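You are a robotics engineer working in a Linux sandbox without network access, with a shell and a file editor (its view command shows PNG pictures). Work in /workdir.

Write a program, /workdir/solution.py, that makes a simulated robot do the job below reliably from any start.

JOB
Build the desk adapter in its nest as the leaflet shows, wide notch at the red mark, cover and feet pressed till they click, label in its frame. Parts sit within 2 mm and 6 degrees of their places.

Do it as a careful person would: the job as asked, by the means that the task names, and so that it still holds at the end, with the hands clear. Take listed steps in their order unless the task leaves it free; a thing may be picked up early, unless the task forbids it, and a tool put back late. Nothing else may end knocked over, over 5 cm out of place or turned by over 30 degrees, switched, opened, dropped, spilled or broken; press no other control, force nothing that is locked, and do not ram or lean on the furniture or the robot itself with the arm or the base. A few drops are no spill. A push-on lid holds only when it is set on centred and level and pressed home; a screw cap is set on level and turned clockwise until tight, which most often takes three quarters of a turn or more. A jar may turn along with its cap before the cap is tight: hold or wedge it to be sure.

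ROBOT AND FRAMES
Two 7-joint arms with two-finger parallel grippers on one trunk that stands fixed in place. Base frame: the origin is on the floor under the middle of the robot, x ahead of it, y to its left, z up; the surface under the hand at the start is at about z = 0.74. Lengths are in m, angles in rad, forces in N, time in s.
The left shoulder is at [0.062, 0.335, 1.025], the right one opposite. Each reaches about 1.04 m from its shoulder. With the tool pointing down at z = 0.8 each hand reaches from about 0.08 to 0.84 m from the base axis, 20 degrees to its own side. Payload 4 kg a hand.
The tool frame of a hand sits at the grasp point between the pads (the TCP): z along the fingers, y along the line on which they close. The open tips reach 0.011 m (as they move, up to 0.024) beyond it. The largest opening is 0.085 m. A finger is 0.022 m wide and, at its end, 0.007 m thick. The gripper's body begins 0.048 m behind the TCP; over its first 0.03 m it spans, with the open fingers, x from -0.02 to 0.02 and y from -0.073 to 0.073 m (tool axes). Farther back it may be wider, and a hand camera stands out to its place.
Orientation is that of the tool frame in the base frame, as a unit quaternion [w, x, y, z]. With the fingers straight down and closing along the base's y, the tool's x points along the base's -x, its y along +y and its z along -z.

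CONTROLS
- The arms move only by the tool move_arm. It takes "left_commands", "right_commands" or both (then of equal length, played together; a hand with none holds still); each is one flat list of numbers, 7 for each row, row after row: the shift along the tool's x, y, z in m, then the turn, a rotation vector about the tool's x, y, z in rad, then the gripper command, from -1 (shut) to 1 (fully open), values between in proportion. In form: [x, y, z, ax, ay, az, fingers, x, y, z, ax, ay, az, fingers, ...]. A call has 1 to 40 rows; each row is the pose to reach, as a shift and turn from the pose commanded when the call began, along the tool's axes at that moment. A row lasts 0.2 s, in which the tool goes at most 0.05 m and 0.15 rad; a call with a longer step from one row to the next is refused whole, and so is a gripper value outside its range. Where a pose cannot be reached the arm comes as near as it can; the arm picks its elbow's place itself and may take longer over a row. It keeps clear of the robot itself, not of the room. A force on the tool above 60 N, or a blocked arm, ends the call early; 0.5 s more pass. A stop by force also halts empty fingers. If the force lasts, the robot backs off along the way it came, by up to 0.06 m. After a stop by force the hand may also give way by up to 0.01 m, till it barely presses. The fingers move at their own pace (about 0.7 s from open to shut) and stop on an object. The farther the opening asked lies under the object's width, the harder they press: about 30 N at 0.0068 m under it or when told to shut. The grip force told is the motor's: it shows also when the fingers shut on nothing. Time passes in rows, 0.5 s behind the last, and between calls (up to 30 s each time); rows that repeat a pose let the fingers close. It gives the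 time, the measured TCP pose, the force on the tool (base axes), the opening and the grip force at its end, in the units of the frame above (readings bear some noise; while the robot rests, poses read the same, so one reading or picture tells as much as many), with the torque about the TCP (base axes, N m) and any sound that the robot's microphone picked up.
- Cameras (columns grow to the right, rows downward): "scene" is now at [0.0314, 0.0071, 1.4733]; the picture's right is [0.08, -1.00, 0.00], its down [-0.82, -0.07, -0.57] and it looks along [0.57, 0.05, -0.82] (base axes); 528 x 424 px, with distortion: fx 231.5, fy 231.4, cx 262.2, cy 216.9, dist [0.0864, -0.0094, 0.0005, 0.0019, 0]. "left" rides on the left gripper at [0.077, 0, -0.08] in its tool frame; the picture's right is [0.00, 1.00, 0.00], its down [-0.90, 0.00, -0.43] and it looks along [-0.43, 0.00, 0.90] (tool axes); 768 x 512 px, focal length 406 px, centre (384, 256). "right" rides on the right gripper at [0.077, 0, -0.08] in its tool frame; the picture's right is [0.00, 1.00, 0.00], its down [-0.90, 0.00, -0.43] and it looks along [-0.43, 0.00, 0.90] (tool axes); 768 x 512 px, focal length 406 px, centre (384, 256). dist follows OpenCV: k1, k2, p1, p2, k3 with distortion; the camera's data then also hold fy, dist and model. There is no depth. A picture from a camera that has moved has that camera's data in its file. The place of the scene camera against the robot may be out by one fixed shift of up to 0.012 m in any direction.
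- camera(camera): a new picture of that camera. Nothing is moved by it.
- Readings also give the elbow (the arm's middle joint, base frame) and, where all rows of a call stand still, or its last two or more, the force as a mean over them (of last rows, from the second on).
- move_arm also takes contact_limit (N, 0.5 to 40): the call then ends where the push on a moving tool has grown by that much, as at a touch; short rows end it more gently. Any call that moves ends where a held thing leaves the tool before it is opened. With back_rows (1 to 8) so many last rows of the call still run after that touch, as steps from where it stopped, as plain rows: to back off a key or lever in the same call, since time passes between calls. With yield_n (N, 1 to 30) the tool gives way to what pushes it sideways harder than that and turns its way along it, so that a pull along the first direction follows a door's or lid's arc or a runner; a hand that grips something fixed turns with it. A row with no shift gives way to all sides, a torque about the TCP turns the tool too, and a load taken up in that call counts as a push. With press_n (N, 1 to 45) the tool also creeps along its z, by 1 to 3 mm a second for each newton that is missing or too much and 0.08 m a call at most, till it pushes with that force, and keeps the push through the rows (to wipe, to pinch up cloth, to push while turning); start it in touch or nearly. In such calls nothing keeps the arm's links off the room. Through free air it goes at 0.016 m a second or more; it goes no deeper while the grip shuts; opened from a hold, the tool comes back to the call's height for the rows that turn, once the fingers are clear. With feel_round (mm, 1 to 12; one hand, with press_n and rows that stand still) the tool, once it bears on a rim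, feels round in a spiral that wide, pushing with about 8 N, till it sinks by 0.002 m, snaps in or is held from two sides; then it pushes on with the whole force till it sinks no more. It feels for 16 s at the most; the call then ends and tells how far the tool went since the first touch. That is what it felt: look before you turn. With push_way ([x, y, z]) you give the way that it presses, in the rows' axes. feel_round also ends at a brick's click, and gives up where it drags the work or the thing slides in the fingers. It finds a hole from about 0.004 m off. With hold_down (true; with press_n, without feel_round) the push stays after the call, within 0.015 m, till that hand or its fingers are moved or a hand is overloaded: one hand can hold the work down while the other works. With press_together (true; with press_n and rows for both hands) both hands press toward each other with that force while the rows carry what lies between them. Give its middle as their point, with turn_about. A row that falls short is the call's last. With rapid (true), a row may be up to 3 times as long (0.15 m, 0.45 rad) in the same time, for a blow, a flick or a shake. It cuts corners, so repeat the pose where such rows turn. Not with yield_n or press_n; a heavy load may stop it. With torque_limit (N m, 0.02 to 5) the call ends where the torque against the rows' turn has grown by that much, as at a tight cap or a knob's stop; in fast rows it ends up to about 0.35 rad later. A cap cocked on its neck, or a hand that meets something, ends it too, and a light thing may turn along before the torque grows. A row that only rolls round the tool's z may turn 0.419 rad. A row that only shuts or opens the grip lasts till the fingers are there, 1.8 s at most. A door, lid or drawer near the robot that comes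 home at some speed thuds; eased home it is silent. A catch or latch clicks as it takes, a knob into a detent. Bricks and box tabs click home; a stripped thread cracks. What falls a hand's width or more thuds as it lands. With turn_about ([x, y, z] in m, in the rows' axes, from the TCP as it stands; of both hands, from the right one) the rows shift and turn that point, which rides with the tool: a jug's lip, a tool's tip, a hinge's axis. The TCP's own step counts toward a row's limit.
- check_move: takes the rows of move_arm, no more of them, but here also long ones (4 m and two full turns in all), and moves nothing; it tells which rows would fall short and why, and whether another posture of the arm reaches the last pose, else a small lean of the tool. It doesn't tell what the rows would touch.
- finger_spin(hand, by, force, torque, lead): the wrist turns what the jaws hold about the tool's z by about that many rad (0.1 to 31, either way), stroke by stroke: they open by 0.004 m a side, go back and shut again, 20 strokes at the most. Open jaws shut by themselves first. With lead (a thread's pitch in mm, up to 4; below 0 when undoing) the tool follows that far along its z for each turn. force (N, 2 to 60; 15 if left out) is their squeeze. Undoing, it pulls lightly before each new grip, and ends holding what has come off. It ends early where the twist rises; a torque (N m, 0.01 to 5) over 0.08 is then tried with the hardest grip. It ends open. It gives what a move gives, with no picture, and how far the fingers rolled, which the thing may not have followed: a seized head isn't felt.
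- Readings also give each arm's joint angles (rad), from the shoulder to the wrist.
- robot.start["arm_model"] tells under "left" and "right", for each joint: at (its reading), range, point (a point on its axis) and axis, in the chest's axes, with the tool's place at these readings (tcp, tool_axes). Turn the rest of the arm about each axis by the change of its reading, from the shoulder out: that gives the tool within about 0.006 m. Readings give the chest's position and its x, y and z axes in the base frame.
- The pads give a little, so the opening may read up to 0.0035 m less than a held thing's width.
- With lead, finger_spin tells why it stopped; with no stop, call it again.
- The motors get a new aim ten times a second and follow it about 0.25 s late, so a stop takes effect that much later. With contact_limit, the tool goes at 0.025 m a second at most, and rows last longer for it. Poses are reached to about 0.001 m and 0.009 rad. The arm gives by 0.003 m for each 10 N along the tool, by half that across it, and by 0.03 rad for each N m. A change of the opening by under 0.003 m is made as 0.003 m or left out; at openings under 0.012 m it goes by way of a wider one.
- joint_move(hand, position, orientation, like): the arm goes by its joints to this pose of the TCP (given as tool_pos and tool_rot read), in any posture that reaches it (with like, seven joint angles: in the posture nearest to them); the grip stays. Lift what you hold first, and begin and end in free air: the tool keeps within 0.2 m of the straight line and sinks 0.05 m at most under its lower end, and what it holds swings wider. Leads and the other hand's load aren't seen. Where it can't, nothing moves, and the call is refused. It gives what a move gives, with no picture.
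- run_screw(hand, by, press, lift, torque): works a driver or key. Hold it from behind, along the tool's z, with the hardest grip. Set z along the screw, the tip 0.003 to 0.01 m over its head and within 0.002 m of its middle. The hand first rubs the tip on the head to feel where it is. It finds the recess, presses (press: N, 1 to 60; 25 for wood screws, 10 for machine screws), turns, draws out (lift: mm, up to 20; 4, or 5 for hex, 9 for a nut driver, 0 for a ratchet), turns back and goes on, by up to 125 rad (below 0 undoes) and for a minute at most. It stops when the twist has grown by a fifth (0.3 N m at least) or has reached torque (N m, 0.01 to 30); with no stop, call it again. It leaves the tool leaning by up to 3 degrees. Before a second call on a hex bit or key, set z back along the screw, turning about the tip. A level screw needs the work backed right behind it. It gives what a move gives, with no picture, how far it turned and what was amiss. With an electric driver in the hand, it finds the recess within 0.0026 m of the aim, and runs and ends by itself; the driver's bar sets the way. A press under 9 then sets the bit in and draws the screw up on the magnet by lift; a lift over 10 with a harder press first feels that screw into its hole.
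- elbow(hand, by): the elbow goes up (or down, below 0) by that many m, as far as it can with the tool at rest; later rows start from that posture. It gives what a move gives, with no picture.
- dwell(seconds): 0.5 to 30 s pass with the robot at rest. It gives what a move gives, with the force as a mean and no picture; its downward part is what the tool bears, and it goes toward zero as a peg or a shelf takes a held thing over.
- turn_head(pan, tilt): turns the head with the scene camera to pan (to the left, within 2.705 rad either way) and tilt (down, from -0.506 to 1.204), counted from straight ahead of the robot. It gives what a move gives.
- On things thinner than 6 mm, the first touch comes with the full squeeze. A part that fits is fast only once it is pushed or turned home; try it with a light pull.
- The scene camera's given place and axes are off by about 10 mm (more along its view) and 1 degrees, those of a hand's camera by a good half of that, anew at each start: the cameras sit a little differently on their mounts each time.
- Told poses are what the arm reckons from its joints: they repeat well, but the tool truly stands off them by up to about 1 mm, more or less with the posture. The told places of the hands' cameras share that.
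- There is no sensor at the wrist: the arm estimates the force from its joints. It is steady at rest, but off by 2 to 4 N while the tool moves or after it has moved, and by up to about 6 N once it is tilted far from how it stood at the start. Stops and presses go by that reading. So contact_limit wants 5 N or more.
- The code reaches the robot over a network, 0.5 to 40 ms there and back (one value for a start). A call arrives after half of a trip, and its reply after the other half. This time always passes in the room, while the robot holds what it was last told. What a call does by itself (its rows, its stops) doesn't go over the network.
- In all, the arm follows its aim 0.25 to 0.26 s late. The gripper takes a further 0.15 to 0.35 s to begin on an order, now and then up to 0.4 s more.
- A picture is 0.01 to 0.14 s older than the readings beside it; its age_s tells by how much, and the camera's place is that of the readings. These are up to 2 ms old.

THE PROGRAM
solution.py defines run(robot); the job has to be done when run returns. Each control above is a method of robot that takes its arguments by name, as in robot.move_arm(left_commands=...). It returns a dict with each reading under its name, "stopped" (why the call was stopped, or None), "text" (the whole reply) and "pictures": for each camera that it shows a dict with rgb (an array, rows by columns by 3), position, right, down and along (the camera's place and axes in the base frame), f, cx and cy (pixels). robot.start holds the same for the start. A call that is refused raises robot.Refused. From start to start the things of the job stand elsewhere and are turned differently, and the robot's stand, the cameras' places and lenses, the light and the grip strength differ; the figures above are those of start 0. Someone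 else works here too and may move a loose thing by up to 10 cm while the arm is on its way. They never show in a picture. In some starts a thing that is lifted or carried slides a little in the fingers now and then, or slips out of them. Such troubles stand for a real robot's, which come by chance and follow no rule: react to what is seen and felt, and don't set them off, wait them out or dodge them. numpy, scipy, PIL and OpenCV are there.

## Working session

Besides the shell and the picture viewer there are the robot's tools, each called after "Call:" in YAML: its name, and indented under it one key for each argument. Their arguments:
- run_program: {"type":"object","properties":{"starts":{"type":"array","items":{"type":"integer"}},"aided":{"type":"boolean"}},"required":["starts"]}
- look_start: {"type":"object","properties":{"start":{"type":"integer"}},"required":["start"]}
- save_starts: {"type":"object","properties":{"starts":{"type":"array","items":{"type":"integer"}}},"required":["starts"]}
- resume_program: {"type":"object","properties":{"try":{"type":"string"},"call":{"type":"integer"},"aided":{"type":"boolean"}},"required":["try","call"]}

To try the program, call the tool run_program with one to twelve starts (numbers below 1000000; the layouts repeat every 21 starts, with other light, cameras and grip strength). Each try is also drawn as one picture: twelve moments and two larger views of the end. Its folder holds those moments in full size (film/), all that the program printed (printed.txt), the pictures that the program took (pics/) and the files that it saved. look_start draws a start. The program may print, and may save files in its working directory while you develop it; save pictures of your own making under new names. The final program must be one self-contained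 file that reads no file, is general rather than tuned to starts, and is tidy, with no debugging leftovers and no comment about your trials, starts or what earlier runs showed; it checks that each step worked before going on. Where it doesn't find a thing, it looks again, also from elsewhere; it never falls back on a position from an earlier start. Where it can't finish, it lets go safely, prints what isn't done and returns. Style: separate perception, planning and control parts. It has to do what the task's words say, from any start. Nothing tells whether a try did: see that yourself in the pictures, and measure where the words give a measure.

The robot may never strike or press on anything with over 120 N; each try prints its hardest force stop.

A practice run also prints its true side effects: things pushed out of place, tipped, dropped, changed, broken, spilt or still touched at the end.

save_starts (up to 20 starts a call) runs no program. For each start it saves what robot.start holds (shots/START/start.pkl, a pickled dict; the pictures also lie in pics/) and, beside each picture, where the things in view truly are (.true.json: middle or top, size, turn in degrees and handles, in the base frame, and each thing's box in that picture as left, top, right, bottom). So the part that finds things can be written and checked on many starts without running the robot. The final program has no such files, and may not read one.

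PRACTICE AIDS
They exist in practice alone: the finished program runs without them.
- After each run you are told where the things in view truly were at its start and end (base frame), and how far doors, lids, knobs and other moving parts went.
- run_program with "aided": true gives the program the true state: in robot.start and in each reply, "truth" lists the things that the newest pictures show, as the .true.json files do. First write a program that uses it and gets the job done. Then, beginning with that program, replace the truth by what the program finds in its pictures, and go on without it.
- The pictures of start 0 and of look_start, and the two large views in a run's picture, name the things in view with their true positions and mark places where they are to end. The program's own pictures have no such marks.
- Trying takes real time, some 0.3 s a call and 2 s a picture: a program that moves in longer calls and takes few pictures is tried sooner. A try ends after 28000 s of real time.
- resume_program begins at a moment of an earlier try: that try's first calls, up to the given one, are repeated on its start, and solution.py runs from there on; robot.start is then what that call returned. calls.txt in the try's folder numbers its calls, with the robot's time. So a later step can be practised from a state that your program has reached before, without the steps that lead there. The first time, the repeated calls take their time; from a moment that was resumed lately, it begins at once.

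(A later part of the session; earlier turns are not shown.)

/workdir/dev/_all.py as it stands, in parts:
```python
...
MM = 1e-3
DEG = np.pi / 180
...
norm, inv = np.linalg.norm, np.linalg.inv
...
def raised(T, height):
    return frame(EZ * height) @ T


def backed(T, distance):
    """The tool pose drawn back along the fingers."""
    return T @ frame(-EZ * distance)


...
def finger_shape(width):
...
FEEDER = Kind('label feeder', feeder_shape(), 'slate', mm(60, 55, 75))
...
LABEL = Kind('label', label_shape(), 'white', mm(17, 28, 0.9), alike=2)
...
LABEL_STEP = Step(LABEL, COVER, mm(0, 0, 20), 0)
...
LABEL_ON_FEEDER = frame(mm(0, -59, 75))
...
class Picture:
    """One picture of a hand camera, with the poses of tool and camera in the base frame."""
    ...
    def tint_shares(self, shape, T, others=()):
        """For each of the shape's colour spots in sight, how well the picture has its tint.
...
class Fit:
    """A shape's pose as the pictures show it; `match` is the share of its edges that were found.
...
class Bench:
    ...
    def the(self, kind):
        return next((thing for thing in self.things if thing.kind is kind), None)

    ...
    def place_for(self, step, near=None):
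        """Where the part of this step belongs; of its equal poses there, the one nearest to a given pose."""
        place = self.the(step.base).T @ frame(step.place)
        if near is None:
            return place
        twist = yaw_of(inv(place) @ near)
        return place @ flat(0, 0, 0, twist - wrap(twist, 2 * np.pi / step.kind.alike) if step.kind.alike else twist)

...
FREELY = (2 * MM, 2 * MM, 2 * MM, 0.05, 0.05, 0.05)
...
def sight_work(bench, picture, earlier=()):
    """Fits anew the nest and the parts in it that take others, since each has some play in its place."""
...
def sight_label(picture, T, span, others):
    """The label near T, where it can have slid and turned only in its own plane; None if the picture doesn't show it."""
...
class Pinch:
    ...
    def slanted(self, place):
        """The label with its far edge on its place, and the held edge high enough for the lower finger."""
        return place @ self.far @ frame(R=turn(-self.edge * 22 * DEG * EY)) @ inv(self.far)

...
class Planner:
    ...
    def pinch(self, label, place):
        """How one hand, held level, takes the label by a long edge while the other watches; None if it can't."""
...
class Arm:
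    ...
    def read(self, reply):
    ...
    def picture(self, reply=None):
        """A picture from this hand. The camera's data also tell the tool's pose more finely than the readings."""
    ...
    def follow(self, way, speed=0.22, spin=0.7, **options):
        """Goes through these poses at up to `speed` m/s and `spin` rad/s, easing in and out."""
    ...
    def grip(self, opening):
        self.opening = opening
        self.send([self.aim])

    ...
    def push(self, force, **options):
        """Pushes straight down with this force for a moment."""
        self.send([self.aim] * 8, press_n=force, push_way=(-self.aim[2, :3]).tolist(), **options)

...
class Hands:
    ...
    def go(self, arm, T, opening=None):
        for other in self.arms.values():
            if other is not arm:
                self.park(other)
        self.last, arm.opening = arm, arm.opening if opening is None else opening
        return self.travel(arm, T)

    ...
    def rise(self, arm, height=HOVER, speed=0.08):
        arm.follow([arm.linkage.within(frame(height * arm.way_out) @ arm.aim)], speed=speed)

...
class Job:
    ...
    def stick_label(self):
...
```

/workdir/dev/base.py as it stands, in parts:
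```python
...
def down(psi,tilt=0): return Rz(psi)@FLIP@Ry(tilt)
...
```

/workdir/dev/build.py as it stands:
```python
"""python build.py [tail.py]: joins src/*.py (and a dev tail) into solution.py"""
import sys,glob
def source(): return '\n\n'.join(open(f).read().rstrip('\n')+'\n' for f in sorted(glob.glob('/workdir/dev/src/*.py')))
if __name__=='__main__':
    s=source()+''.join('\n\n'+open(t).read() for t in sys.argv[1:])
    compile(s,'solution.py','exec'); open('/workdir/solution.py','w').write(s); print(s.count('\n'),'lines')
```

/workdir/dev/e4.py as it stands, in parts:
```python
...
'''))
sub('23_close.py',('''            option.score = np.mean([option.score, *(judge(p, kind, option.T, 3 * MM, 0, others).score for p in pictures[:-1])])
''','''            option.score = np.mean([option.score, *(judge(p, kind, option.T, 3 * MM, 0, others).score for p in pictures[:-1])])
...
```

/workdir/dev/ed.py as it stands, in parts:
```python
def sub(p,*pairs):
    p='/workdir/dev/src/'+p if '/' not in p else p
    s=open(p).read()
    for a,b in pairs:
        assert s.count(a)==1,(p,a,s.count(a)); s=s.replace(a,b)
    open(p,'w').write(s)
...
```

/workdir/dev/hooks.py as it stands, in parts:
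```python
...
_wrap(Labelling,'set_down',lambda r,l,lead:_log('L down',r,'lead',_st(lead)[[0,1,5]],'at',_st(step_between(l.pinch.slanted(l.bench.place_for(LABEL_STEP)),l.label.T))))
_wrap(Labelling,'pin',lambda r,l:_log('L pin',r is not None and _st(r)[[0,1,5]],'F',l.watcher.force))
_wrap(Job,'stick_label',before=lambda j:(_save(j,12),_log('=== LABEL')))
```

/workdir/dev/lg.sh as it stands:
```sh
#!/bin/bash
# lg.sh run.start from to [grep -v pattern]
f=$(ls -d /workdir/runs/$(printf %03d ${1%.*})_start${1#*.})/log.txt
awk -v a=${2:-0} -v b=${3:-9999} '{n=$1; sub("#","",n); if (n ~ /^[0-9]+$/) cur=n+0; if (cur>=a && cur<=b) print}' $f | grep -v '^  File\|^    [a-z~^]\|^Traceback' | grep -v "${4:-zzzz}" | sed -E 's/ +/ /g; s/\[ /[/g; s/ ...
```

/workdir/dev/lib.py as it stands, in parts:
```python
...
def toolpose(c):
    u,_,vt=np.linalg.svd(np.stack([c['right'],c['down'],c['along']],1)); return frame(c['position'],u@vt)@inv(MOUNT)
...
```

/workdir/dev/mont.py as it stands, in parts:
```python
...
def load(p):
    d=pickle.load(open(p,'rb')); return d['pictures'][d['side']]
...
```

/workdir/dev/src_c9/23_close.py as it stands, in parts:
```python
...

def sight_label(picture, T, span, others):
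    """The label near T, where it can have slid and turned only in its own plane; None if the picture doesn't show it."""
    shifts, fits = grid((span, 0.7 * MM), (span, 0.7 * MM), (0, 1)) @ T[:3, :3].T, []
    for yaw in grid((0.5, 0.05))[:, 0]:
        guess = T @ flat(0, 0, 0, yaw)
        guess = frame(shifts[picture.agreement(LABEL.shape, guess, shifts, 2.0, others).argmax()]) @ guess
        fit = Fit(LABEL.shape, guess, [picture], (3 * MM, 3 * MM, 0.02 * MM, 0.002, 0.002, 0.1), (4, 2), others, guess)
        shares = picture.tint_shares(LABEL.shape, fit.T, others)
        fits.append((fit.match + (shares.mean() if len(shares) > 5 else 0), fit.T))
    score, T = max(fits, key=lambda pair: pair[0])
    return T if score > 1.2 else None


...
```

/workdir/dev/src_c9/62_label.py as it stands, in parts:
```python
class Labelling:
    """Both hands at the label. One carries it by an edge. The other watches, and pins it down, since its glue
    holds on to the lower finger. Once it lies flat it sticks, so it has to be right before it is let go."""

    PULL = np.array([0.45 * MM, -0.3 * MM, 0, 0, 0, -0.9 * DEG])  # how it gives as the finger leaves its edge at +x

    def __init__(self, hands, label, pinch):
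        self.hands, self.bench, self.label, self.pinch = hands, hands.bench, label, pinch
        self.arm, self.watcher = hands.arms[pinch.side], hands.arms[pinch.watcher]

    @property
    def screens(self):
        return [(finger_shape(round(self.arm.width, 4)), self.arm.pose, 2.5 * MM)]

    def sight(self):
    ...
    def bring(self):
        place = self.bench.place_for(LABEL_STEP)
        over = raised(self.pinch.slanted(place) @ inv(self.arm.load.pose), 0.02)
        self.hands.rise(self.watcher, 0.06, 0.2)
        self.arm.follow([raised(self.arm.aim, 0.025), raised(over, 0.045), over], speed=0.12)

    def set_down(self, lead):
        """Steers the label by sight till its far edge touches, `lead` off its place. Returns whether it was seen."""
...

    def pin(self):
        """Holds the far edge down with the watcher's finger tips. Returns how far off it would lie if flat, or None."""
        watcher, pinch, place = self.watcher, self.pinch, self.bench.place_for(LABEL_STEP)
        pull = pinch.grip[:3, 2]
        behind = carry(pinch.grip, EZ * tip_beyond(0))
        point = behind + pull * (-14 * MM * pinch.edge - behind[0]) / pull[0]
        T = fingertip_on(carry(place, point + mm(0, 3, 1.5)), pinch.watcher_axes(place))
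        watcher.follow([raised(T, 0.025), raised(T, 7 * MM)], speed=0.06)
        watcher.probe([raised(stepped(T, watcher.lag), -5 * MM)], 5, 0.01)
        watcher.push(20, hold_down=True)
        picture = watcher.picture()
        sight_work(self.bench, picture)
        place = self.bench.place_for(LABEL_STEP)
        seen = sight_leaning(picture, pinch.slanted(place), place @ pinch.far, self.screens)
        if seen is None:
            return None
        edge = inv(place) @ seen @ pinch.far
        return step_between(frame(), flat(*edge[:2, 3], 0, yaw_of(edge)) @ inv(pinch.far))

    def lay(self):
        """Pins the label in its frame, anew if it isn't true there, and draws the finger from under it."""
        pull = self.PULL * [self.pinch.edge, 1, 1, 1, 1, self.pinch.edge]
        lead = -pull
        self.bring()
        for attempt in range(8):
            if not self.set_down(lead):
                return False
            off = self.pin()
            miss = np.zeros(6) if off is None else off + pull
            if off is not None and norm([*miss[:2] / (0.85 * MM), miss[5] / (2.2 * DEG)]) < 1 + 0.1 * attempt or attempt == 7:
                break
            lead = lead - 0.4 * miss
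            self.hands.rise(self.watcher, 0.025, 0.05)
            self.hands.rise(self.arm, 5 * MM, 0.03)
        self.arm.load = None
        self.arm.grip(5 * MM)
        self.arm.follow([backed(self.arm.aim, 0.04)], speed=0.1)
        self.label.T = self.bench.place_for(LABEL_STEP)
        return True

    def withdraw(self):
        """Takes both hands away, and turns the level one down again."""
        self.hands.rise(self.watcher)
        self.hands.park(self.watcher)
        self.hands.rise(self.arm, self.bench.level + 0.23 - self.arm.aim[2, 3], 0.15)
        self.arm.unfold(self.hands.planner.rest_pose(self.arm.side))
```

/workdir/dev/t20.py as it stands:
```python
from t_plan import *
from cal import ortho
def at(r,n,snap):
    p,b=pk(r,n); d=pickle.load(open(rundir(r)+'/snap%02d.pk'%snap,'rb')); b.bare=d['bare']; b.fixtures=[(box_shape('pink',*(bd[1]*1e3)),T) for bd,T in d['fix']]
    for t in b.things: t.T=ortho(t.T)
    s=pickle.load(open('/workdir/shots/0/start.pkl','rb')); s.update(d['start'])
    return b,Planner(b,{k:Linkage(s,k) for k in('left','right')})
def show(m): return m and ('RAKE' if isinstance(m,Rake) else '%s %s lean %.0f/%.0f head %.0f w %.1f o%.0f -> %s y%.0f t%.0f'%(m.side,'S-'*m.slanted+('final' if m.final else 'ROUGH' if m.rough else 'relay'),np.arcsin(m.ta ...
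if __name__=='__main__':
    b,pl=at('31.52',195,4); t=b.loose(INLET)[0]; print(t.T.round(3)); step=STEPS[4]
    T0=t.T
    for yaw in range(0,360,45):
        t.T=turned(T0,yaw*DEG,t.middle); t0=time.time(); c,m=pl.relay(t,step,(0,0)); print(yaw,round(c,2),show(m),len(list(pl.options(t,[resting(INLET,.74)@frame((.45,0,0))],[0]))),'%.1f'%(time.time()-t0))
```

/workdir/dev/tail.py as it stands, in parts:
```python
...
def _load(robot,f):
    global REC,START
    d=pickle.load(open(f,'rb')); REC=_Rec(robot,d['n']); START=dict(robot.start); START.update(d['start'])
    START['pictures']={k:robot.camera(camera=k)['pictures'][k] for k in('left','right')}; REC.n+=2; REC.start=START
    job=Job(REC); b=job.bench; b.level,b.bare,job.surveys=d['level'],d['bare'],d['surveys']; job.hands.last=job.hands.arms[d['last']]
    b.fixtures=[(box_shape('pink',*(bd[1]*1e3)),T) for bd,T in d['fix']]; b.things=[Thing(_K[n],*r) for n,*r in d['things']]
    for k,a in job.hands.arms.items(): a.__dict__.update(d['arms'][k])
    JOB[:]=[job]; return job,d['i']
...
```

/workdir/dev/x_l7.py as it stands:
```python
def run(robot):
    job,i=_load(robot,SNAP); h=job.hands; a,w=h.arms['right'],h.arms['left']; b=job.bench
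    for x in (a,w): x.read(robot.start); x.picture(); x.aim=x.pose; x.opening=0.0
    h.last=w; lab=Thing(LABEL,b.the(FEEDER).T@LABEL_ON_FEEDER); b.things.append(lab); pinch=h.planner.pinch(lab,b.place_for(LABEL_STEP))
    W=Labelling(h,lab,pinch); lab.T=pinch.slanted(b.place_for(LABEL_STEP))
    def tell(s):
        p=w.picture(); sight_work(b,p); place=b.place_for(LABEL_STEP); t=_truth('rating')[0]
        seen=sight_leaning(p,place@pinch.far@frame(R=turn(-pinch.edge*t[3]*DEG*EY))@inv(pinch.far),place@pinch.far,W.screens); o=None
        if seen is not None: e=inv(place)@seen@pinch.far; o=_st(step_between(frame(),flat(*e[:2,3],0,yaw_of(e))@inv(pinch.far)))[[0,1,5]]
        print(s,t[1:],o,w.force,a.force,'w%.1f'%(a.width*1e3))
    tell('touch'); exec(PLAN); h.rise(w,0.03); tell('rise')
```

Call:
resume_program:
  try: "036_start118"
  call: 440
  aided: true

```text
start 118: the program ran to its end; ended at 761 s after 41 calls; force stops 0; side effects: none; picture: runs/042_start118/film.png
truly, at the start (base frame, m): lower shell middle [0.538, -0.159, 0.749], turned 75.0 degrees; shield channel middle [0.563, -0.268, 0.752], turned 121.0 degrees; finished circuit board middle [0.746, -0.088, 0.75], turned 113.0 degrees; grey inlet middle [0.711, -0.192, 0.752], turned -6.0 degrees; orange output block middle [0.481, -0.049, 0.752], turned 148.0 degrees; blue thermal pad middle [0.77, 0.133, 0.759], turned -93.0 degrees; copper shield can middle [0.66, -0.33, 0.752], turned 3.0 degrees; rating label middle [0.555, 0.306, 0.816], turned -85.0 degrees; desk adapter cover middle [0.542, 0.162, 0.75], turned 168.0 degrees; rubber foot middle [0.499, 0.324, 0.746], turned -5.0 degrees; rubber foot middle [0.653, 0.136, 0.746], turned 161.0 degrees;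 rubber foot middle [0.34, 0.159, 0.746], turned -168.0 degrees; rubber foot middle [0.687, 0.2, 0.746], turned -55.0 degrees; label feeder middle [0.61, 0.311, 0.777], turned -85.0 degrees
truly, at the end (base frame, m): lower shell middle [0.66, 0.035, 0.761], turned -90.0 degrees; orange output block middle [0.607, 0.035, 0.767], turned -91.0 degrees; rating label middle [0.661, 0.035, 0.791], turned -90.0 degrees; desk adapter cover middle [0.66, 0.035, 0.78], turned -90.0 degrees; rubber foot middle [0.709, 0.054, 0.793], turned -50.0 degrees; rubber foot middle [0.709, 0.016, 0.793], turned -86.0 degrees; rubber foot middle [0.611, 0.054, 0.793], turned 100.0 degrees; rubber foot middle [0.611, 0.016, 0.793], turned -149.0 degrees; small parts holder middle [0.772, 0.177, 0.749], turned -93.0 degrees; leaflet middle [0.933, 0.033, 0.873], turned -91.0 degrees; label feeder middle [0.61, 0.311, 0.777], turned -85.0 degrees; mains inlet middle [0.582, 0.458, 0.758], turned -90.0 degrees; yellow transformer middle [0.712, 0.465, 0.762], turned -90.0 degrees; brown capacitor middle [0.646, 0.471, 0.764], turned -90.0 degrees
touch ([0.66, 0.037, 0.797], -89.0, 21) [-0.61  0.33  1.34] [0.2 0.1 1.5] [ 1.3 -1.   0. ] w0.5
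pin ([0.66, 0.037, 0.797], -89.0, 21) [-0.51  0.47  1.17] [-0.3 -0.2  8.5] [ 1.3 -1.   0. ] w0.5
open ([0.661, 0.037, 0.797], -89.0, 21) [-0.44  0.43  0.94] [-0.3 -0.2  8.5] [ 2.  -0.8  1.4] w1.6
0 ([0.661, 0.037, 0.797], -89.0, 21) [-0.52  0.58  0.7 ] [-0.3 -0.2  8.5] [2.5 0.2 1.6] w2.1
1 ([0.66, 0.037, 0.797], -90.0, 20) [-0.44  0.36  0.37] [-0.3 -0.2  8.5] [2.6 0.7 1. ] w2.1
2 ([0.661, 0.036, 0.797], -90.0, 16) [-0.03  0.41  0.51] [-0.3 -0.2  8.5] [ 1.5  0.3 -0.2] w2.3
3 ([0.665, 0.035, 0.799], -90.0, 1) [-0.36  1.66  0.07] [-0.3 -0.2  8.5] [ 1.1 -1.   0. ] w4.8
4 ([0.663, 0.035, 0.797], -90.0, 1) [-0.13  2.65  0.64] [-0.3 -0.2  8.5] [ 2.1 -0.9 -0.9] w4.8
5 ([0.662, 0.035, 0.796], -90.0, 1) [-0.36  1.81  0.33] [-0.3 -0.2  8.5] [ 1.5 -0.5 -0.4] w4.8
6 ([0.662, 0.035, 0.794], -90.0, 1) [-0.31  0.53  0.36] [-0.3 -0.2  8.5] [ 1.6 -1.2 -0.2] w4.8
7 ([0.662, 0.035, 0.794], -90.0, 1) [-0.3   0.56  0.35] [-0.3 -0.2  8.5] [ 2.3 -0.9 -0.4] w4.8
8 ([0.662, 0.035, 0.794], -90.0, 1) [-0.3   0.61  0.35] [-0.3 -0.2  8.5] [ 1.2 -0.7  0.2] w4.8
out ([0.662, 0.035, 0.794], -90.0, 1) [-0.27  0.64  0.41] [-0.3 -0.2  8.5] [ 2.  -0.7 -1.5] w4.8
rise ([0.661, 0.035, 0.791], -90.0, 0) [-0.28  0.67  0.7 ] [-0.2 -2.   0.2] [ 2.  -0.7 -1.5] w4.8
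```

```bash
cd /workdir/dev; python - <<'E'
import cv2,glob,numpy as np
f=sorted(glob.glob('/workdir/runs/042_start118/pics/*_left.png')); print(len(f))
f=[f[k] for k in (4,7,8,9,11,13,14,15)]
ims=[cv2.putText(cv2.resize(cv2.imread(x)[220:400,250:520],None,fx=2,fy=2,interpolation=cv2.INTER_CUBIC),x[-12:-9],(4,16),0,.5,(0,255,255),1) for x in f]+[np.zeros((360,540,3),'u1')]
cv2.imwrite('v.png',np.vstack([np.hstack(ims[k:k+3]) for k in (0,3,6)]))
E
grep -h -o '"name": "rating label[^}]*}' /workdir/shots/0/pics/000_scene.true.json | head -2; python -c "
import json;print([t for t in json.load(open('/workdir/shots/0/pics/000_scene.true.json'))['things'] if 'rating' in t['name']])"
```

```text
16
"name": "rating label", "centre": [0.529, 0.361, 0.816], "size": [0.034, 0.056, 0.0], "yaw": -88.0, "tilt": 0, "foot_top_z": [0.815, 0.816], "box": [170, 198, 183, 211]}
[{'name': 'rating label', 'centre': [0.529, 0.361, 0.816], 'size': [0.034, 0.056, 0.0], 'yaw': -88.0, 'tilt': 0, 'foot_top_z': [0.815, 0.816], 'box': [170, 198, 183, 211]}]
```

View /workdir/dev/v.png

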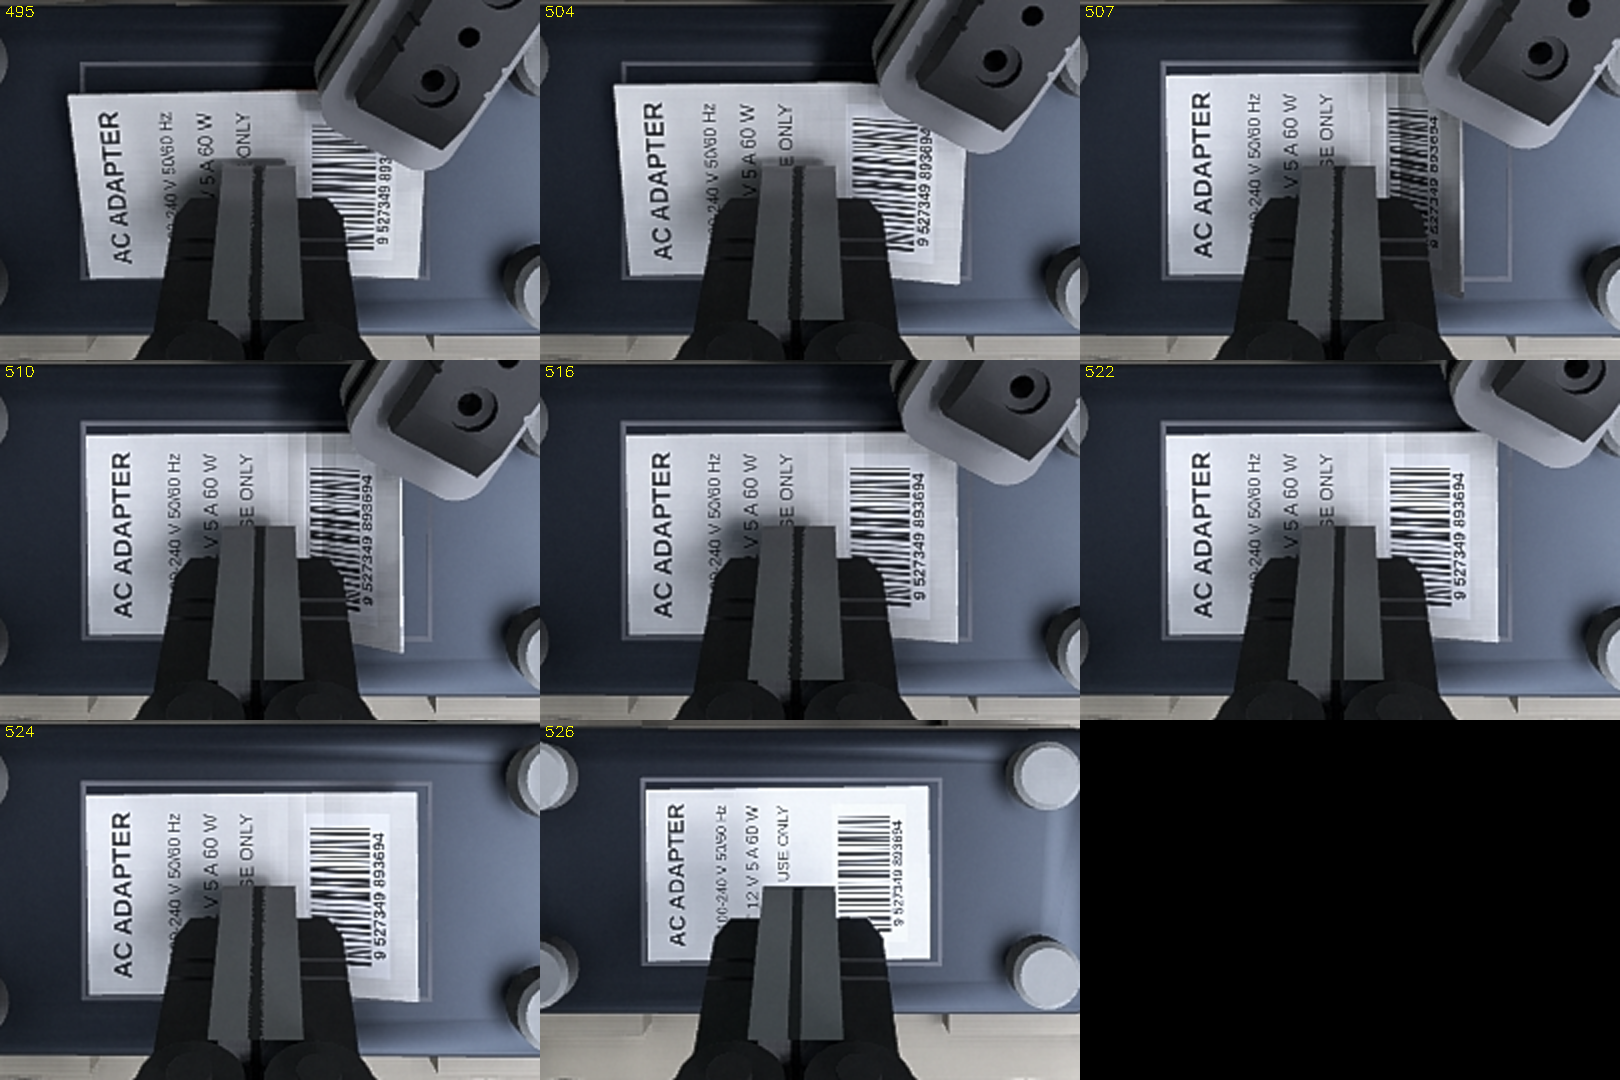

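```bash
cd /workdir/dev
cat > cfg.py <<'E'
SNAP='/workdir/runs/036_start118/snap12.pk'
PLAN='''
w.push(6,hold_down=True); tell('pin'); a.grip(5*MM)
a.follow([backed(a.aim,0.014)],speed=0.006); tell('slow')
a.follow([backed(a.aim,0.025)],speed=0.05); tell('out')
'''
E
python build.py tail.py cfg.py x_l7.py
```

```text
2544 lines
```

Call:
resume_program:
  try: "036_start118"
  call: 440
  aided: true

```text
start 118: the program ran to its end; ended at 745 s after 14 calls; force stops 0; side effects: none; picture: runs/043_start118/film.png
truly, at the start (base frame, m): lower shell middle [0.538, -0.159, 0.749], turned 75.0 degrees; shield channel middle [0.563, -0.268, 0.752], turned 121.0 degrees; finished circuit board middle [0.746, -0.088, 0.75], turned 113.0 degrees; grey inlet middle [0.711, -0.192, 0.752], turned -6.0 degrees; orange output block middle [0.481, -0.049, 0.752], turned 148.0 degrees; blue thermal pad middle [0.77, 0.133, 0.759], turned -93.0 degrees; copper shield can middle [0.66, -0.33, 0.752], turned 3.0 degrees; rating label middle [0.555, 0.306, 0.816], turned -85.0 degrees; desk adapter cover middle [0.542, 0.162, 0.75], turned 168.0 degrees; rubber foot middle [0.499, 0.324, 0.746], turned -5.0 degrees; rubber foot middle [0.653, 0.136, 0.746], turned 161.0 degrees; rubber foot middle [0.34, 0.159, 0.746], turned -168.0 degrees; rubber foot middle [0.687, 0.2, 0.746], turned -55.0 degrees; label feeder middle [0.61, 0.311, 0.777], turned -85.0 degrees
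truly, at the end (base frame, m): lower shell middle [0.66, 0.035, 0.761], turned -90.0 degrees; orange output block middle [0.607, 0.035, 0.767], turned -90.0 degrees; rating label middle [0.661, 0.036, 0.791], turned -89.0 degrees; desk adapter cover middle [0.66, 0.035, 0.78], turned -90.0 degrees; rubber foot middle [0.709, 0.054, 0.793], turned -50.0 degrees; rubber foot middle [0.709, 0.016, 0.793], turned -86.0 degrees; rubber foot middle [0.611, 0.054, 0.793], turned 100.0 degrees; rubber foot middle [0.611, 0.016, 0.793], turned -149.0 degrees; small parts holder middle [0.772, 0.177, 0.749], turned -93.0 degrees; leaflet middle [0.933, 0.033, 0.873], turned -91.0 degrees; label feeder middle [0.61, 0.311, 0.777], turned -85.0 degrees; mains inlet middle [0.582, 0.458, 0.758], turned -90.0 degrees; yellow transformer middle [0.712, 0.465, 0.762], turned -90.0 degrees; brown capacitor middle [0.646, 0.471, 0.764], turned -90.0 degrees
touch ([0.66, 0.037, 0.797], -89.0, 21) [-0.62  0.33  1.34] [0.2 0.1 1.5] [ 1.3 -1.   0. ] w0.5
pin ([0.66, 0.037, 0.797], -89.0, 21) [-0.53  0.4   1.23] [-1.   0.5  5.4] [ 1.3 -1.   0. ] w0.5
slow ([0.661, 0.036, 0.794], -89.0, 3) [-0.6   0.38  0.91] [-1.   0.5  5.4] [ 0.3  0.4 -2.2] w4.8
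out ([0.661, 0.036, 0.793], -89.0, 3) [-0.63  0.38  0.84] [-1.   0.5  5.4] [ 1.  -1.1 -3.1] w4.8
rise ([0.661, 0.036, 0.791], -89.0, 0) [-0.7   0.46  0.94] [-0.1 -1.1  1.2] [ 1.  -1.1 -3.1] w4.8
```

```bash
cd /workdir/dev; sed -i 's/w.push(6,/w.push(2.5,/' cfg.py; python build.py tail.py cfg.py x_l7.py
```

```text
2544 lines
```

Call:
resume_program:
  try: "036_start118"
  call: 440
  aided: true

```text
start 118: the program ran to its end; ended at 745 s after 14 calls; force stops 0; side effects: desk label is still touched; picture: runs/044_start118/film.png
truly, at the start (base frame, m): lower shell middle [0.538, -0.159, 0.749], turned 75.0 degrees; shield channel middle [0.563, -0.268, 0.752], turned 121.0 degrees; finished circuit board middle [0.746, -0.088, 0.75], turned 113.0 degrees; grey inlet middle [0.711, -0.192, 0.752], turned -6.0 degrees; orange output block middle [0.481, -0.049, 0.752], turned 148.0 degrees; blue thermal pad middle [0.77, 0.133, 0.759], turned -93.0 degrees; copper shield can middle [0.66, -0.33, 0.752], turned 3.0 degrees; rating label middle [0.555, 0.306, 0.816], turned -85.0 degrees; desk adapter cover middle [0.542, 0.162, 0.75], turned 168.0 degrees; rubber foot middle [0.499, 0.324, 0.746], turned -5.0 degrees; rubber foot middle [0.653, 0.136, 0.746], turned 161.0 degrees; rubber foot middle [0.34, 0.159, 0.746], turned -168.0 degrees; rubber foot middle [0.687, 0.2, 0.746], turned -55.0 degrees; label feeder middle [0.61, 0.311, 0.777], turned -85.0 degrees
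truly, at the end (base frame, m): lower shell middle [0.659, 0.035, 0.761], turned -90.0 degrees; orange output block middle [0.606, 0.035, 0.767], turned -90.0 degrees; rating label middle [0.641, 0.004, 0.803], turned -89.0 degrees; desk adapter cover middle [0.659, 0.035, 0.78], turned -90.0 degrees; rubber foot middle [0.708, 0.054, 0.793], turned -50.0 degrees; rubber foot middle [0.708, 0.016, 0.793], turned -86.0 degrees; rubber foot middle [0.61, 0.054, 0.793], turned 100.0 degrees; rubber foot middle [0.61, 0.016, 0.793], turned -149.0 degrees; small parts holder middle [0.772, 0.177, 0.749], turned -93.0 degrees; leaflet middle [0.933, 0.033, 0.873], turned -91.0 degrees; label feeder middle [0.61, 0.311, 0.777], turned -85.0 degrees; mains inlet middle [0.582, 0.458, 0.758], turned -90.0 degrees; yellow transformer middle [0.712, 0.465, 0.762], turned -90.0 degrees; brown capacitor middle [0.646, 0.471, 0.764], turned -90.0 degrees
touch ([0.66, 0.037, 0.797], -89.0, 21) [-0.63  0.33  1.3 ] [0.2 0.1 1.5] [ 1.3 -1.   0. ] w0.5
pin ([0.66, 0.037, 0.797], -89.0, 21) [-0.68  0.3   1.17] [ 0.5 -0.5  2. ] [ 1.3 -1.   0. ] w0.5
slow ([0.654, 0.026, 0.799], -90.0, 19) None [ 0.5 -0.5  2. ] [ 0.2  0.6 -1.7] w4.8
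out ([0.641, 0.003, 0.803], -89.0, 29) None [ 0.5 -0.5  2. ] [ 1.2 -1.  -3.1] w4.8
rise ([0.641, 0.004, 0.803], -89.0, 28) [ 1.05  0.09 -3.29] [-0.4 -1.1  0.9] [ 1.2 -1.  -3.1] w4.8
```

```bash
cd /workdir/dev; cat > e3.py <<'E'
from ed import *
s=open('src/62_label.py').read()
a=s.index('    def lay(self):'); b=s.index('    def withdraw(self):')
s=s[:a]+'''    def peel(self):
        """Draws the finger from under the pinned label, slowly, so that its end doesn't whip down.

        Returns whether the label stayed. If it came along, it is gripped again.
        """
        arm, load, self.arm.load = self.arm, self.arm.load, None
        arm.grip(5 * MM)
        arm.follow([backed(arm.aim, 0.014)], speed=0.006)
        seen = sight_label(self.watcher.picture(), arm.pose @ load.pose, 4 * MM, self.screens)
        if seen is not None and norm((seen - self.bench.place_for(LABEL_STEP))[:2, 3]) > 8 * MM:
            arm.grip(0.0)
            arm.load, self.label.T = load, seen
            return False
        arm.follow([backed(arm.aim, 0.025)], speed=0.05)
        self.label.T = self.bench.place_for(LABEL_STEP)
        return True

    def lay(self):
        """Pins the label in its frame, anew if it isn't true there, and lets it go. Returns whether it lies there."""
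        lead, force = np.zeros(6), 10
        self.bring()
        for attempt in range(12):
            if not self.set_down(lead):
                return False
            off = self.pin(force)
            miss = 1.7 if off is None else norm([*off[:2] / (0.85 * MM), off[5] / (2.2 * DEG)])
            if miss > 1 + 0.1 * attempt:
                lead = lead if off is None else lead - 0.4 * off
            elif self.peel():
                return True
            else:
                force += 4
            self.hands.rise(self.watcher, 0.025, 0.05)
            self.hands.rise(self.arm, 5 * MM, 0.03)
        return False

'''+s[b:]
open('src/62_label.py','w').write(s)
sub('62_label.py',('''    PULL = np.array([0.45 * MM, -0.3 * MM, 0, 0, 0, -0.9 * DEG])  # how it gives as the finger leaves its edge at +x

''',''),("def pin(self):","def pin(self, force):"),("watcher.push(20,","watcher.push(force,"))
E
python e3.py; sed -i "s/_wrap(Labelling,'pin',lambda r,l:/_wrap(Labelling,'peel',lambda r,l:_log('L peel',r))\n_wrap(Labelling,'pin',lambda r,l,f:/" hooks.py
cat > t26.py <<'E'
from t20 import *
b,pl=at('36.118',442,12); mount=pickle.load(open('/workdir/runs/036_start118/snap12.pk','rb'))['arms']['left']['mount']
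lab=b.the(LABEL); T0=lab.T.copy(); lab.T=b.the(FEEDER).T@LABEL_ON_FEEDER; pinch=pl.pinch(lab,b.place_for(LABEL_STEP))
for r,k in ((43,5),(44,5),(42,13),(42,9)):
    f=sorted(glob.glob('/workdir/runs/%03d_start118/pics/*_left.png'%r))[k]; d=json.load(open(f[:-3]+'json')); d['rgb']=cv2.imread(f)[...,::-1].copy()
    if 'along' not in d: print(d.keys())
    p=Picture(d,toolpose(d),mount,0.0); sight_work(b,p); place=b.place_for(LABEL_STEP)
    hand=backed(pinch.slanted(place)@pinch.grip,0.014); T=hand@inv(pinch.grip); sc=[(finger_shape(0.0048),hand,2.5*MM)]
    s=sight_label(p,T,4*MM,sc); print(f[-26:],s is not None and ((s-place)[:3,3]*1e3).round(1))
E
python t26.py
```

```text
start118/pics/498_left.png False
start118/pics/498_left.png False
start118/pics/522_left.png False
start118/pics/510_left.png False
```

```bash
cd /workdir/dev; cat >> t26.py <<'E'
    sh=p.tint_shares(LABEL.shape,place,sc); sh2=p.tint_shares(LABEL.shape,T,sc); print('  tint place %.2f/%d came %.2f/%d'%(sh.mean(),len(sh),sh2.mean(),len(sh2)))
    for nm,G in (('place',place),('came',raised(T,-2.5*MM))):
        fs=[Fit(LABEL.shape,G,[p],sl,(8,5,3,2),sc) for sl in (FREELY,)]; print('  ',nm,[(round(x.match,2),((x.T-place)[:3,3]*1e3).round(1)) for x in fs])
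    ims.append(cv2.resize(cv2.imread(f)[170:400,220:560],None,fx=2,fy=2,interpolation=cv2.INTER_CUBIC))
cv2.imwrite('v.png',np.hstack(ims[:2]))
E
sed -i 's/^for r,k in/ims=[]\nfor r,k in/' t26.py; python t26.py
```

```text
start118/pics/498_left.png False
  tint place 0.73/19 came 0.71/18
   place [(np.float64(0.89), array([ 0.2, -0.8,  6.7]))]
   came [(np.float64(0.56), array([ -6.5, -12. ,   8.8]))]
start118/pics/498_left.png False
  tint place 0.00/19 came 0.11/18
   place [(np.float64(0.79), array([-0.6, -0.2,  5.6]))]
   came [(np.float64(0.16), array([ -7.1, -11.2,   9.1]))]
start118/pics/522_left.png False
  tint place 0.65/19 came 0.71/18
   place [(np.float64(0.9), array([1.5, 0.3, 3. ]))]
   came [(np.float64(0.51), array([ -6.5, -12.2,   8.6]))]
start118/pics/510_left.png False
  tint place 0.64/19 came 0.64/18
   place [(np.float64(0.74), array([ 0.4, -0.9,  5.5]))]
   came [(np.float64(0.5), array([ -6.3, -12.1,   8.4]))]
```

View /workdir/dev/v.png

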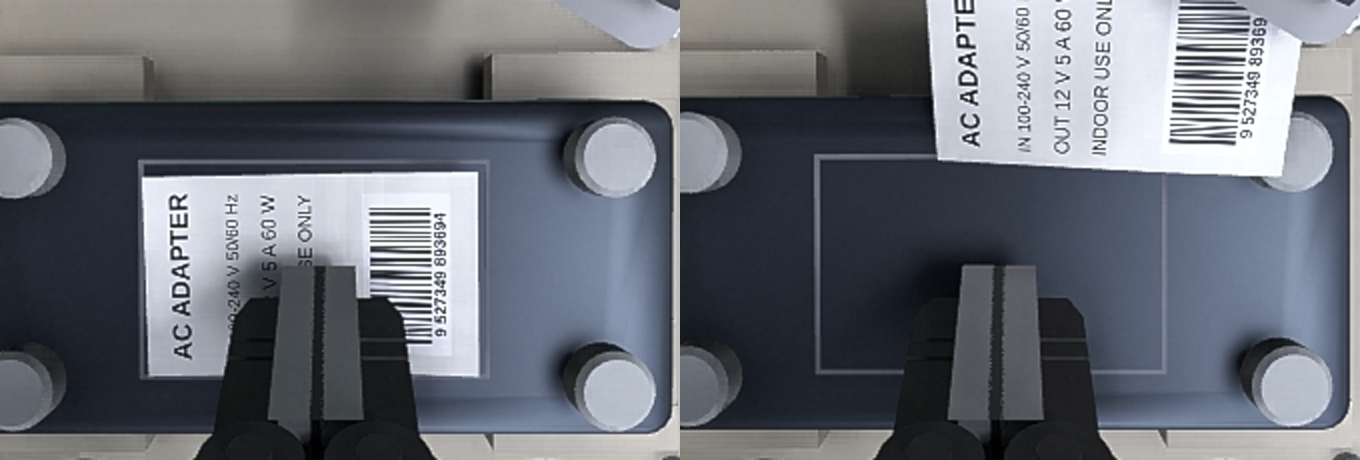

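```bash
cd /workdir/dev; sed -i 's/((43,5),(44,5),(42,13),(42,9))/((43,4),(44,4),(42,13),(42,9))/' t26.py; python t26.py; sed -n '/^def label_shape/,/done/p' src/11_models.py
```

```text
start118/pics/496_left.png False
  tint place 0.73/19 came 0.73/18
   place [(np.float64(0.86), array([ 0.2, -0.8,  6.7]))]
   came [(np.float64(0.49), array([ -6.6, -12. ,   8.9]))]
start118/pics/496_left.png [-6.4 -9.8 10.9]
  tint place 0.74/19 came 0.94/18
   place [(np.float64(0.66), array([-0.1, -0.4,  4.8]))]
   came [(np.float64(0.92), array([-5.1, -9.6,  7.5]))]
start118/pics/522_left.png False
  tint place 0.65/19 came 0.71/18
   place [(np.float64(0.9), array([1.5, 0.3, 3. ]))]
   came [(np.float64(0.51), array([ -6.4, -12.1,   8.6]))]
start118/pics/510_left.png False
  tint place 0.64/19 came 0.64/18
   place [(np.float64(0.82), array([ 0.6, -0.9,  6.9]))]
   came [(np.float64(0.51), array([ -6.6, -12.1,   9. ]))]
def label_shape():
    s = Shape(1.0)
    s.block((-17, -28, 0.5), (17, 28, 0.9))
    s.outline(17.15, 28.2, 0.9, 0.5)
    s.paint('white', (-17, -28, 0.9), (17, 28, 0.9), 5)
    return s.done()
```

```bash
cd /workdir/dev; python - <<'E'
from ed import *
sub('23_close.py',("def sight_label(picture, T, span, others):","def sight_label(picture, T, span, others, least=1.2):"),("return T if score > 1.2 else None","return T if score > least else None"))
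sub('62_label.py',('''        seen = sight_label(self.watcher.picture(), arm.pose @ load.pose, 4 * MM, self.screens)
        if seen is not None and norm((seen - self.bench.place_for(LABEL_STEP))[:2, 3]) > 8 * MM:
''','''        seen = sight_label(self.watcher.picture(), raised(arm.pose @ load.pose, -2.5 * MM), 4 * MM, self.screens, 1.55)
        if seen is not None:
'''),("            arm.load, self.label.T = load, seen\n","            arm.load, self.label.T = load, raised(seen, 2.5 * MM)\n"))
E
sed -i 's/s=sight_label(p,T,4\*MM,sc);/s=sight_label(p,raised(T,-2.5*MM),4*MM,sc,1.55); print([l for l in np.arange(1,2,.05) if sight_label(p,raised(T,-2.5*MM),4*MM,sc,l) is not None][-1:]);/' t26.py; python t26.py | grep -v "^  "
cat > x_label5.py <<'E'
def run(robot):
    import sys
    out=sys.stdout; sys.stdout=open('log.txt','w',buffering=1)
    job,i=_load(robot,SNAP); f=Labelling.pin; Labelling.pin=lambda s,force:f(s,2.0 if force==10 and WEAK else force)
    try: job.stick_label()
    except GaveUp as e: print(e)
    sys.stdout=out; print(*[l[:110] for l in open('log.txt').read().split('\n') if ' L p' in l or 'inspect' in l or 'NOT' in l or 'label' in l],sep='\n')
E
echo "SNAP='/workdir/runs/036_start118/snap12.pk'; WEAK=1" > cfg.py;  python build.py tail.py hooks.py cfg.py x_label5.py
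```

```text
[np.float64(1.0)]
start118/pics/496_left.png False
[np.float64(1.6000000000000005)]
start118/pics/496_left.png [ -5.9 -10.    8.4]
[np.float64(1.05)]
start118/pics/522_left.png False
[]
start118/pics/510_left.png False
2584 lines
```

Call:
resume_program:
  try: "036_start118"
  call: 403

```text
start 118: the program ran to its end; ended at 795 s after 72 calls; force stops 0; side effects: none; picture: runs/045_start118/film.png
truly, at the start (base frame, m): lower shell middle [0.538, -0.159, 0.749], turned 75.0 degrees; shield channel middle [0.563, -0.268, 0.752], turned 121.0 degrees; finished circuit board middle [0.746, -0.088, 0.75], turned 113.0 degrees; grey inlet middle [0.711, -0.192, 0.752], turned -6.0 degrees; orange output block middle [0.481, -0.049, 0.752], turned 148.0 degrees; blue thermal pad middle [0.77, 0.133, 0.759], turned -93.0 degrees; copper shield can middle [0.66, -0.33, 0.752], turned 3.0 degrees; rating label middle [0.555, 0.306, 0.816], turned -85.0 degrees; desk adapter cover middle [0.542, 0.162, 0.75], turned 168.0 degrees; rubber foot middle [0.499, 0.324, 0.746], turned -5.0 degrees; rubber foot middle [0.653, 0.136, 0.746], turned 161.0 degrees; rubber foot middle [0.34, 0.159, 0.746], turned -168.0 degrees; rubber foot middle [0.687, 0.2, 0.746], turned -55.0 degrees; label feeder middle [0.61, 0.311, 0.777], turned -85.0 degrees
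truly, at the end (base frame, m): lower shell middle [0.661, 0.035, 0.761], turned -90.0 degrees; rating label middle [0.662, 0.035, 0.791], turned -90.0 degrees; desk adapter cover middle [0.661, 0.035, 0.78], turned -90.0 degrees; rubber foot middle [0.71, 0.053, 0.793], turned -50.0 degrees; rubber foot middle [0.71, 0.015, 0.793], turned -86.0 degrees; rubber foot middle [0.612, 0.054, 0.793], turned 100.0 degrees; rubber foot middle [0.612, 0.016, 0.793], turned -149.0 degrees; small parts holder middle [0.772, 0.177, 0.749], turned -93.0 degrees; leaflet middle [0.933, 0.033, 0.873], turned -91.0 degrees; label feeder middle [0.61, 0.311, 0.777], turned -85.0 degrees; mains inlet middle [0.582, 0.458, 0.758], turned -90.0 degrees
 431   720 L pin [-0.08  0.76  0.15] F [ 0.6 -1.4  1.9]
 435   727 L peel False
 448   741 L pin [-0.22  0.86  0.36] F [-2.1  1.1 13.8]
 452   748 L peel True
 473   792 inspect False [-0.02  2.19 -0.14  0.06 -0.    0.22] m0.97 free [ 0.6   4.06  5.31  0.24 -0.14  0.27
 475   795 inspect True [-0.54  1.12  0.06  0.07  0.    0.28] m0.97 free [-0.54  1.1   0.13  0.53  0.17  0.34]
```

```bash
cd /workdir/dev; W=125 ./lg.sh 36.125 349 430 "touch$" | head -70; echo; W=125 ./lg.sh 36.117 191 216 "touch$"
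```

```text
 349 621 inspect True [0.4 -0.1 0.3 -0. -0. -0.] m0.8 free [0.8 -0.4 0.9 -0.4 -0.3 -0.1] m0.8 tint 1.00/16
 349 621 === STEP 9 rubber foot
 351 623 close True foot [402.0 41.3 740.1] y3 t0 s0.8 m0.14
 351 623 plan ('left', 'final', 'lean -0/0 roll -0 head -0 open 16')
 356 634 probe True F [-0.3 -0.2 1.4] end [-0.3 -0.1 -0.2]
 358 635 held m0.6 [-0.5 -0.1 0.0 0. 0.1 0.] marks 80
 359 636 pick True w 12.4 foot [400.5 40.7 755.3] y4 t0 s0.8 m0.14
 361 640 miss [0.3 1.8 18.2 -0.0 -0.0 -0.] lag [-0.2 0.4 0.4] k0.9 base [-0.3 -0.3 0.0]
 363 641 miss [-0.1 0.2 9.5 0.0 0.0 -0.] lag [-0.6 0.4 0.5] k0.8 base [-0.2 -0.5 0.0]
 364 644 probe True F [-2.4 1.2 6.1] end [1.0 -0.6 1.9]
 365 644 miss [0.1 0.4 0.4 0.1 -0.0 -0.] lag [-0.8 0.5 -1.7] k0.8 base [-0.3 -0.4 -0.0]
 367 646 SLID m0.6 [-0.3 0.1 -3.3 0.0 0.1 -0.] marks 71
 367 646 miss [0.4 0.9 1.5 0.8 -0.4 -0.] lag [-0. 0.0 -0.2] k0.2 base [-0.0 -0.0 -0.0]
 369 647 miss [0.4 0.9 1.5 0.8 -0.3 0.] lag [-0. 0.2 2.6] k1.0 base [0.0 -0.1 -0.0]
 371 650 set_in False click False
 371 650 ASIDE
 #375 {'contact_limit': 5}  touch
 375 662 probe False F [-1.9 -1.9 2.4] end [-1.4 0.7 2.3]
 379 667 close True foot [459.0 14.3 740.1] y1 t0 s0.8 m0.11
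 379 667 plan ('left', 'final', 'lean 0/-0 roll -0 head -0 open 16')
 383 672 probe True F [-0.3 0.4 1.1] end [-0.1 0.2 -0.0]
 385 674 held m0.7 [-0.2 -0.1 0.1 0.0 0.1 0.] marks 83
 386 675 pick True w 12.4 foot [459.2 14.6 754.6] y3 t1 s0.8 m0.11
 388 679 miss [-0.0 1.1 18.6 0.0 -0.3 0.] lag [-0.1 -0.6 -0.3] k0.8 base [-0.0 -1.1 0.3]
 390 680 miss [0.0 0.2 10.1 0.0 -0.2 0.] lag [-0.0 -0.7 -0.8] k0.8 base [0. -1.3 0.3]
 391 683 probe True F [-1.3 1.2 3.8] end [0.3 0.1 3.1]
 392 683 miss [0.2 0.3 0.5 0.1 0.2 0.] lag [-0.3 -0.5 -3.3] k0.8 base [0.0 -1.3 0.3]
 394 685 SLID m0.5 [0.1 0.1 -3.9 0.0 0.3 -0.] marks 70
 394 685 miss [0.2 1.0 1.3 0.8 -0.2 -0.] lag [-0.1 0.3 0.1] k0.1 base [0.4 -0.0 -0.0]
 396 686 miss [0.2 1.1 1.3 0.8 -0.2 0.] lag [-0.0 0.4 3.0] k1.0 base [0.5 -0.0 0.0]
 398 689 set_in False click False
 398 689 ASIDE
 #402 {'contact_limit': 5}  touch
 402 701 probe False F [0.7 -0.1 2.1] end [-1.5 1.1 4.9]
 406 706 close True foot [459.6 14.1 740.0] y1 t0 s0.8 m0.09
 406 706 plan ('left', 'final', 'lean 0/-0 roll -0 head -0 open 16')
 410 710 probe True F [-1.3 -0.2 2.3] end [-0.3 -0.3 -0.3]
 412 712 held m0.6 [0.0 -0.1 0.2 -0.0 0.2 0.] marks 80
 413 714 pick True w 12.4 foot [458.8 14.5 754.9] y0 t0 s0.8 m0.09
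 415 717 miss [0.8 1.2 17.1 -0.2 0.1 -0.] lag [-0.1 -0.2 1.1] k0.7 base [-0.1 -1.1 0.4]
 417 718 miss [0.7 -0.1 9.9 -0.2 0.1 -0.] lag [0.0 0.5 1.0] k0.7 base [-0.1 -1.2 0.4]
 418 721 probe True F [-1. -1. 5.5] end [0.3 -0.3 1.4]
 419 721 miss [0.0 0.5 0.4 0.3 -0.4 -0.] lag [-0.6 0.2 -1.3] k0.7 base [-0.1 -1.2 0.3]
 421 723 SLID m0.6 [-0.2 0.1 -3.6 0.0 -0.1 -0.] marks 76
 421 723 miss [0.2 0.8 1.8 0.5 -0.5 0.] lag [0.3 -0.1 -0.1] k0.1 base [0.4 -0.1 0.1]
 423 724 miss [0.2 0.8 1.8 0.5 -0.5 0.] lag [0.2 0.0 2.8] k1.0 base [0.5 -0.0 0.1]
 425 727 set_in False click False
 425 727 ASIDE
 #429 {'contact_limit': 5}  touch
 429 739 probe False F [-0.8 1.6 2.2] end [-1.6 0.5 3.8]

 191 309 inspect True [0.5 0.2 0.0 -0.0 -0.0 -0.0] m0.9 free [0.5 0.2 0.0 -0.0 -0.0 -0.0] m0.9 tint 0.97/36
 191 309 === STEP 8 rubber foot
 195 320 close True foot [430.8 402.0 740.0] y-0 t0 s0.9 m0.12
 195 320 plan ('left', 'S-final', 'lean 22/22 roll -0 head 45 open 16')
 200 331 probe True F [1.3 0.2 -0.1] end [0.2 -0.6 1.8]
 202 332 held m0.0 = marks 0
 203 335 pick True w 12.4 foot [404.1 412.9 809.7] y-113 t0 s0.9 m0.12
 205 339 SLID m0.6 [-0.0 0.0 -0.4 0.0 0.4 0.] marks 76
 205 339 miss [0.6 0.2 17.5 0.0 0.3 0.] lag [0.3 0.4 0.5] k0.0 base [0.5 -0.1 0.0]
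 207 340 miss [1. 0.3 10.4 0.0 0.3 -0.] lag [-0.6 0.6 0.2] k0.9 base [0.5 -0.0 0.0]
 208 342 probe True F [1.1 -0.2 6.3] end [0.3 -0.2 2.9]
 209 342 miss [-0.0 0.5 1.3 0.5 0.0 0.] lag [-0.7 0.4 -2.7] k0.8 base [0.5 -0.0 0.0]
 211 345 miss [-0.0 0.5 1.1 0.6 0.0 -0.] lag [0.0 0.0 0.1] k0.8 base [0.6 0.2 0.0]
 213 346 miss [-0. 0.5 1.2 0.4 -0.1 0.] lag [0.0 -0.1 2.9] k0.8 base [0.6 0.2 0.0]
 215 348 set_in False click False
 215 348 ASIDE
```

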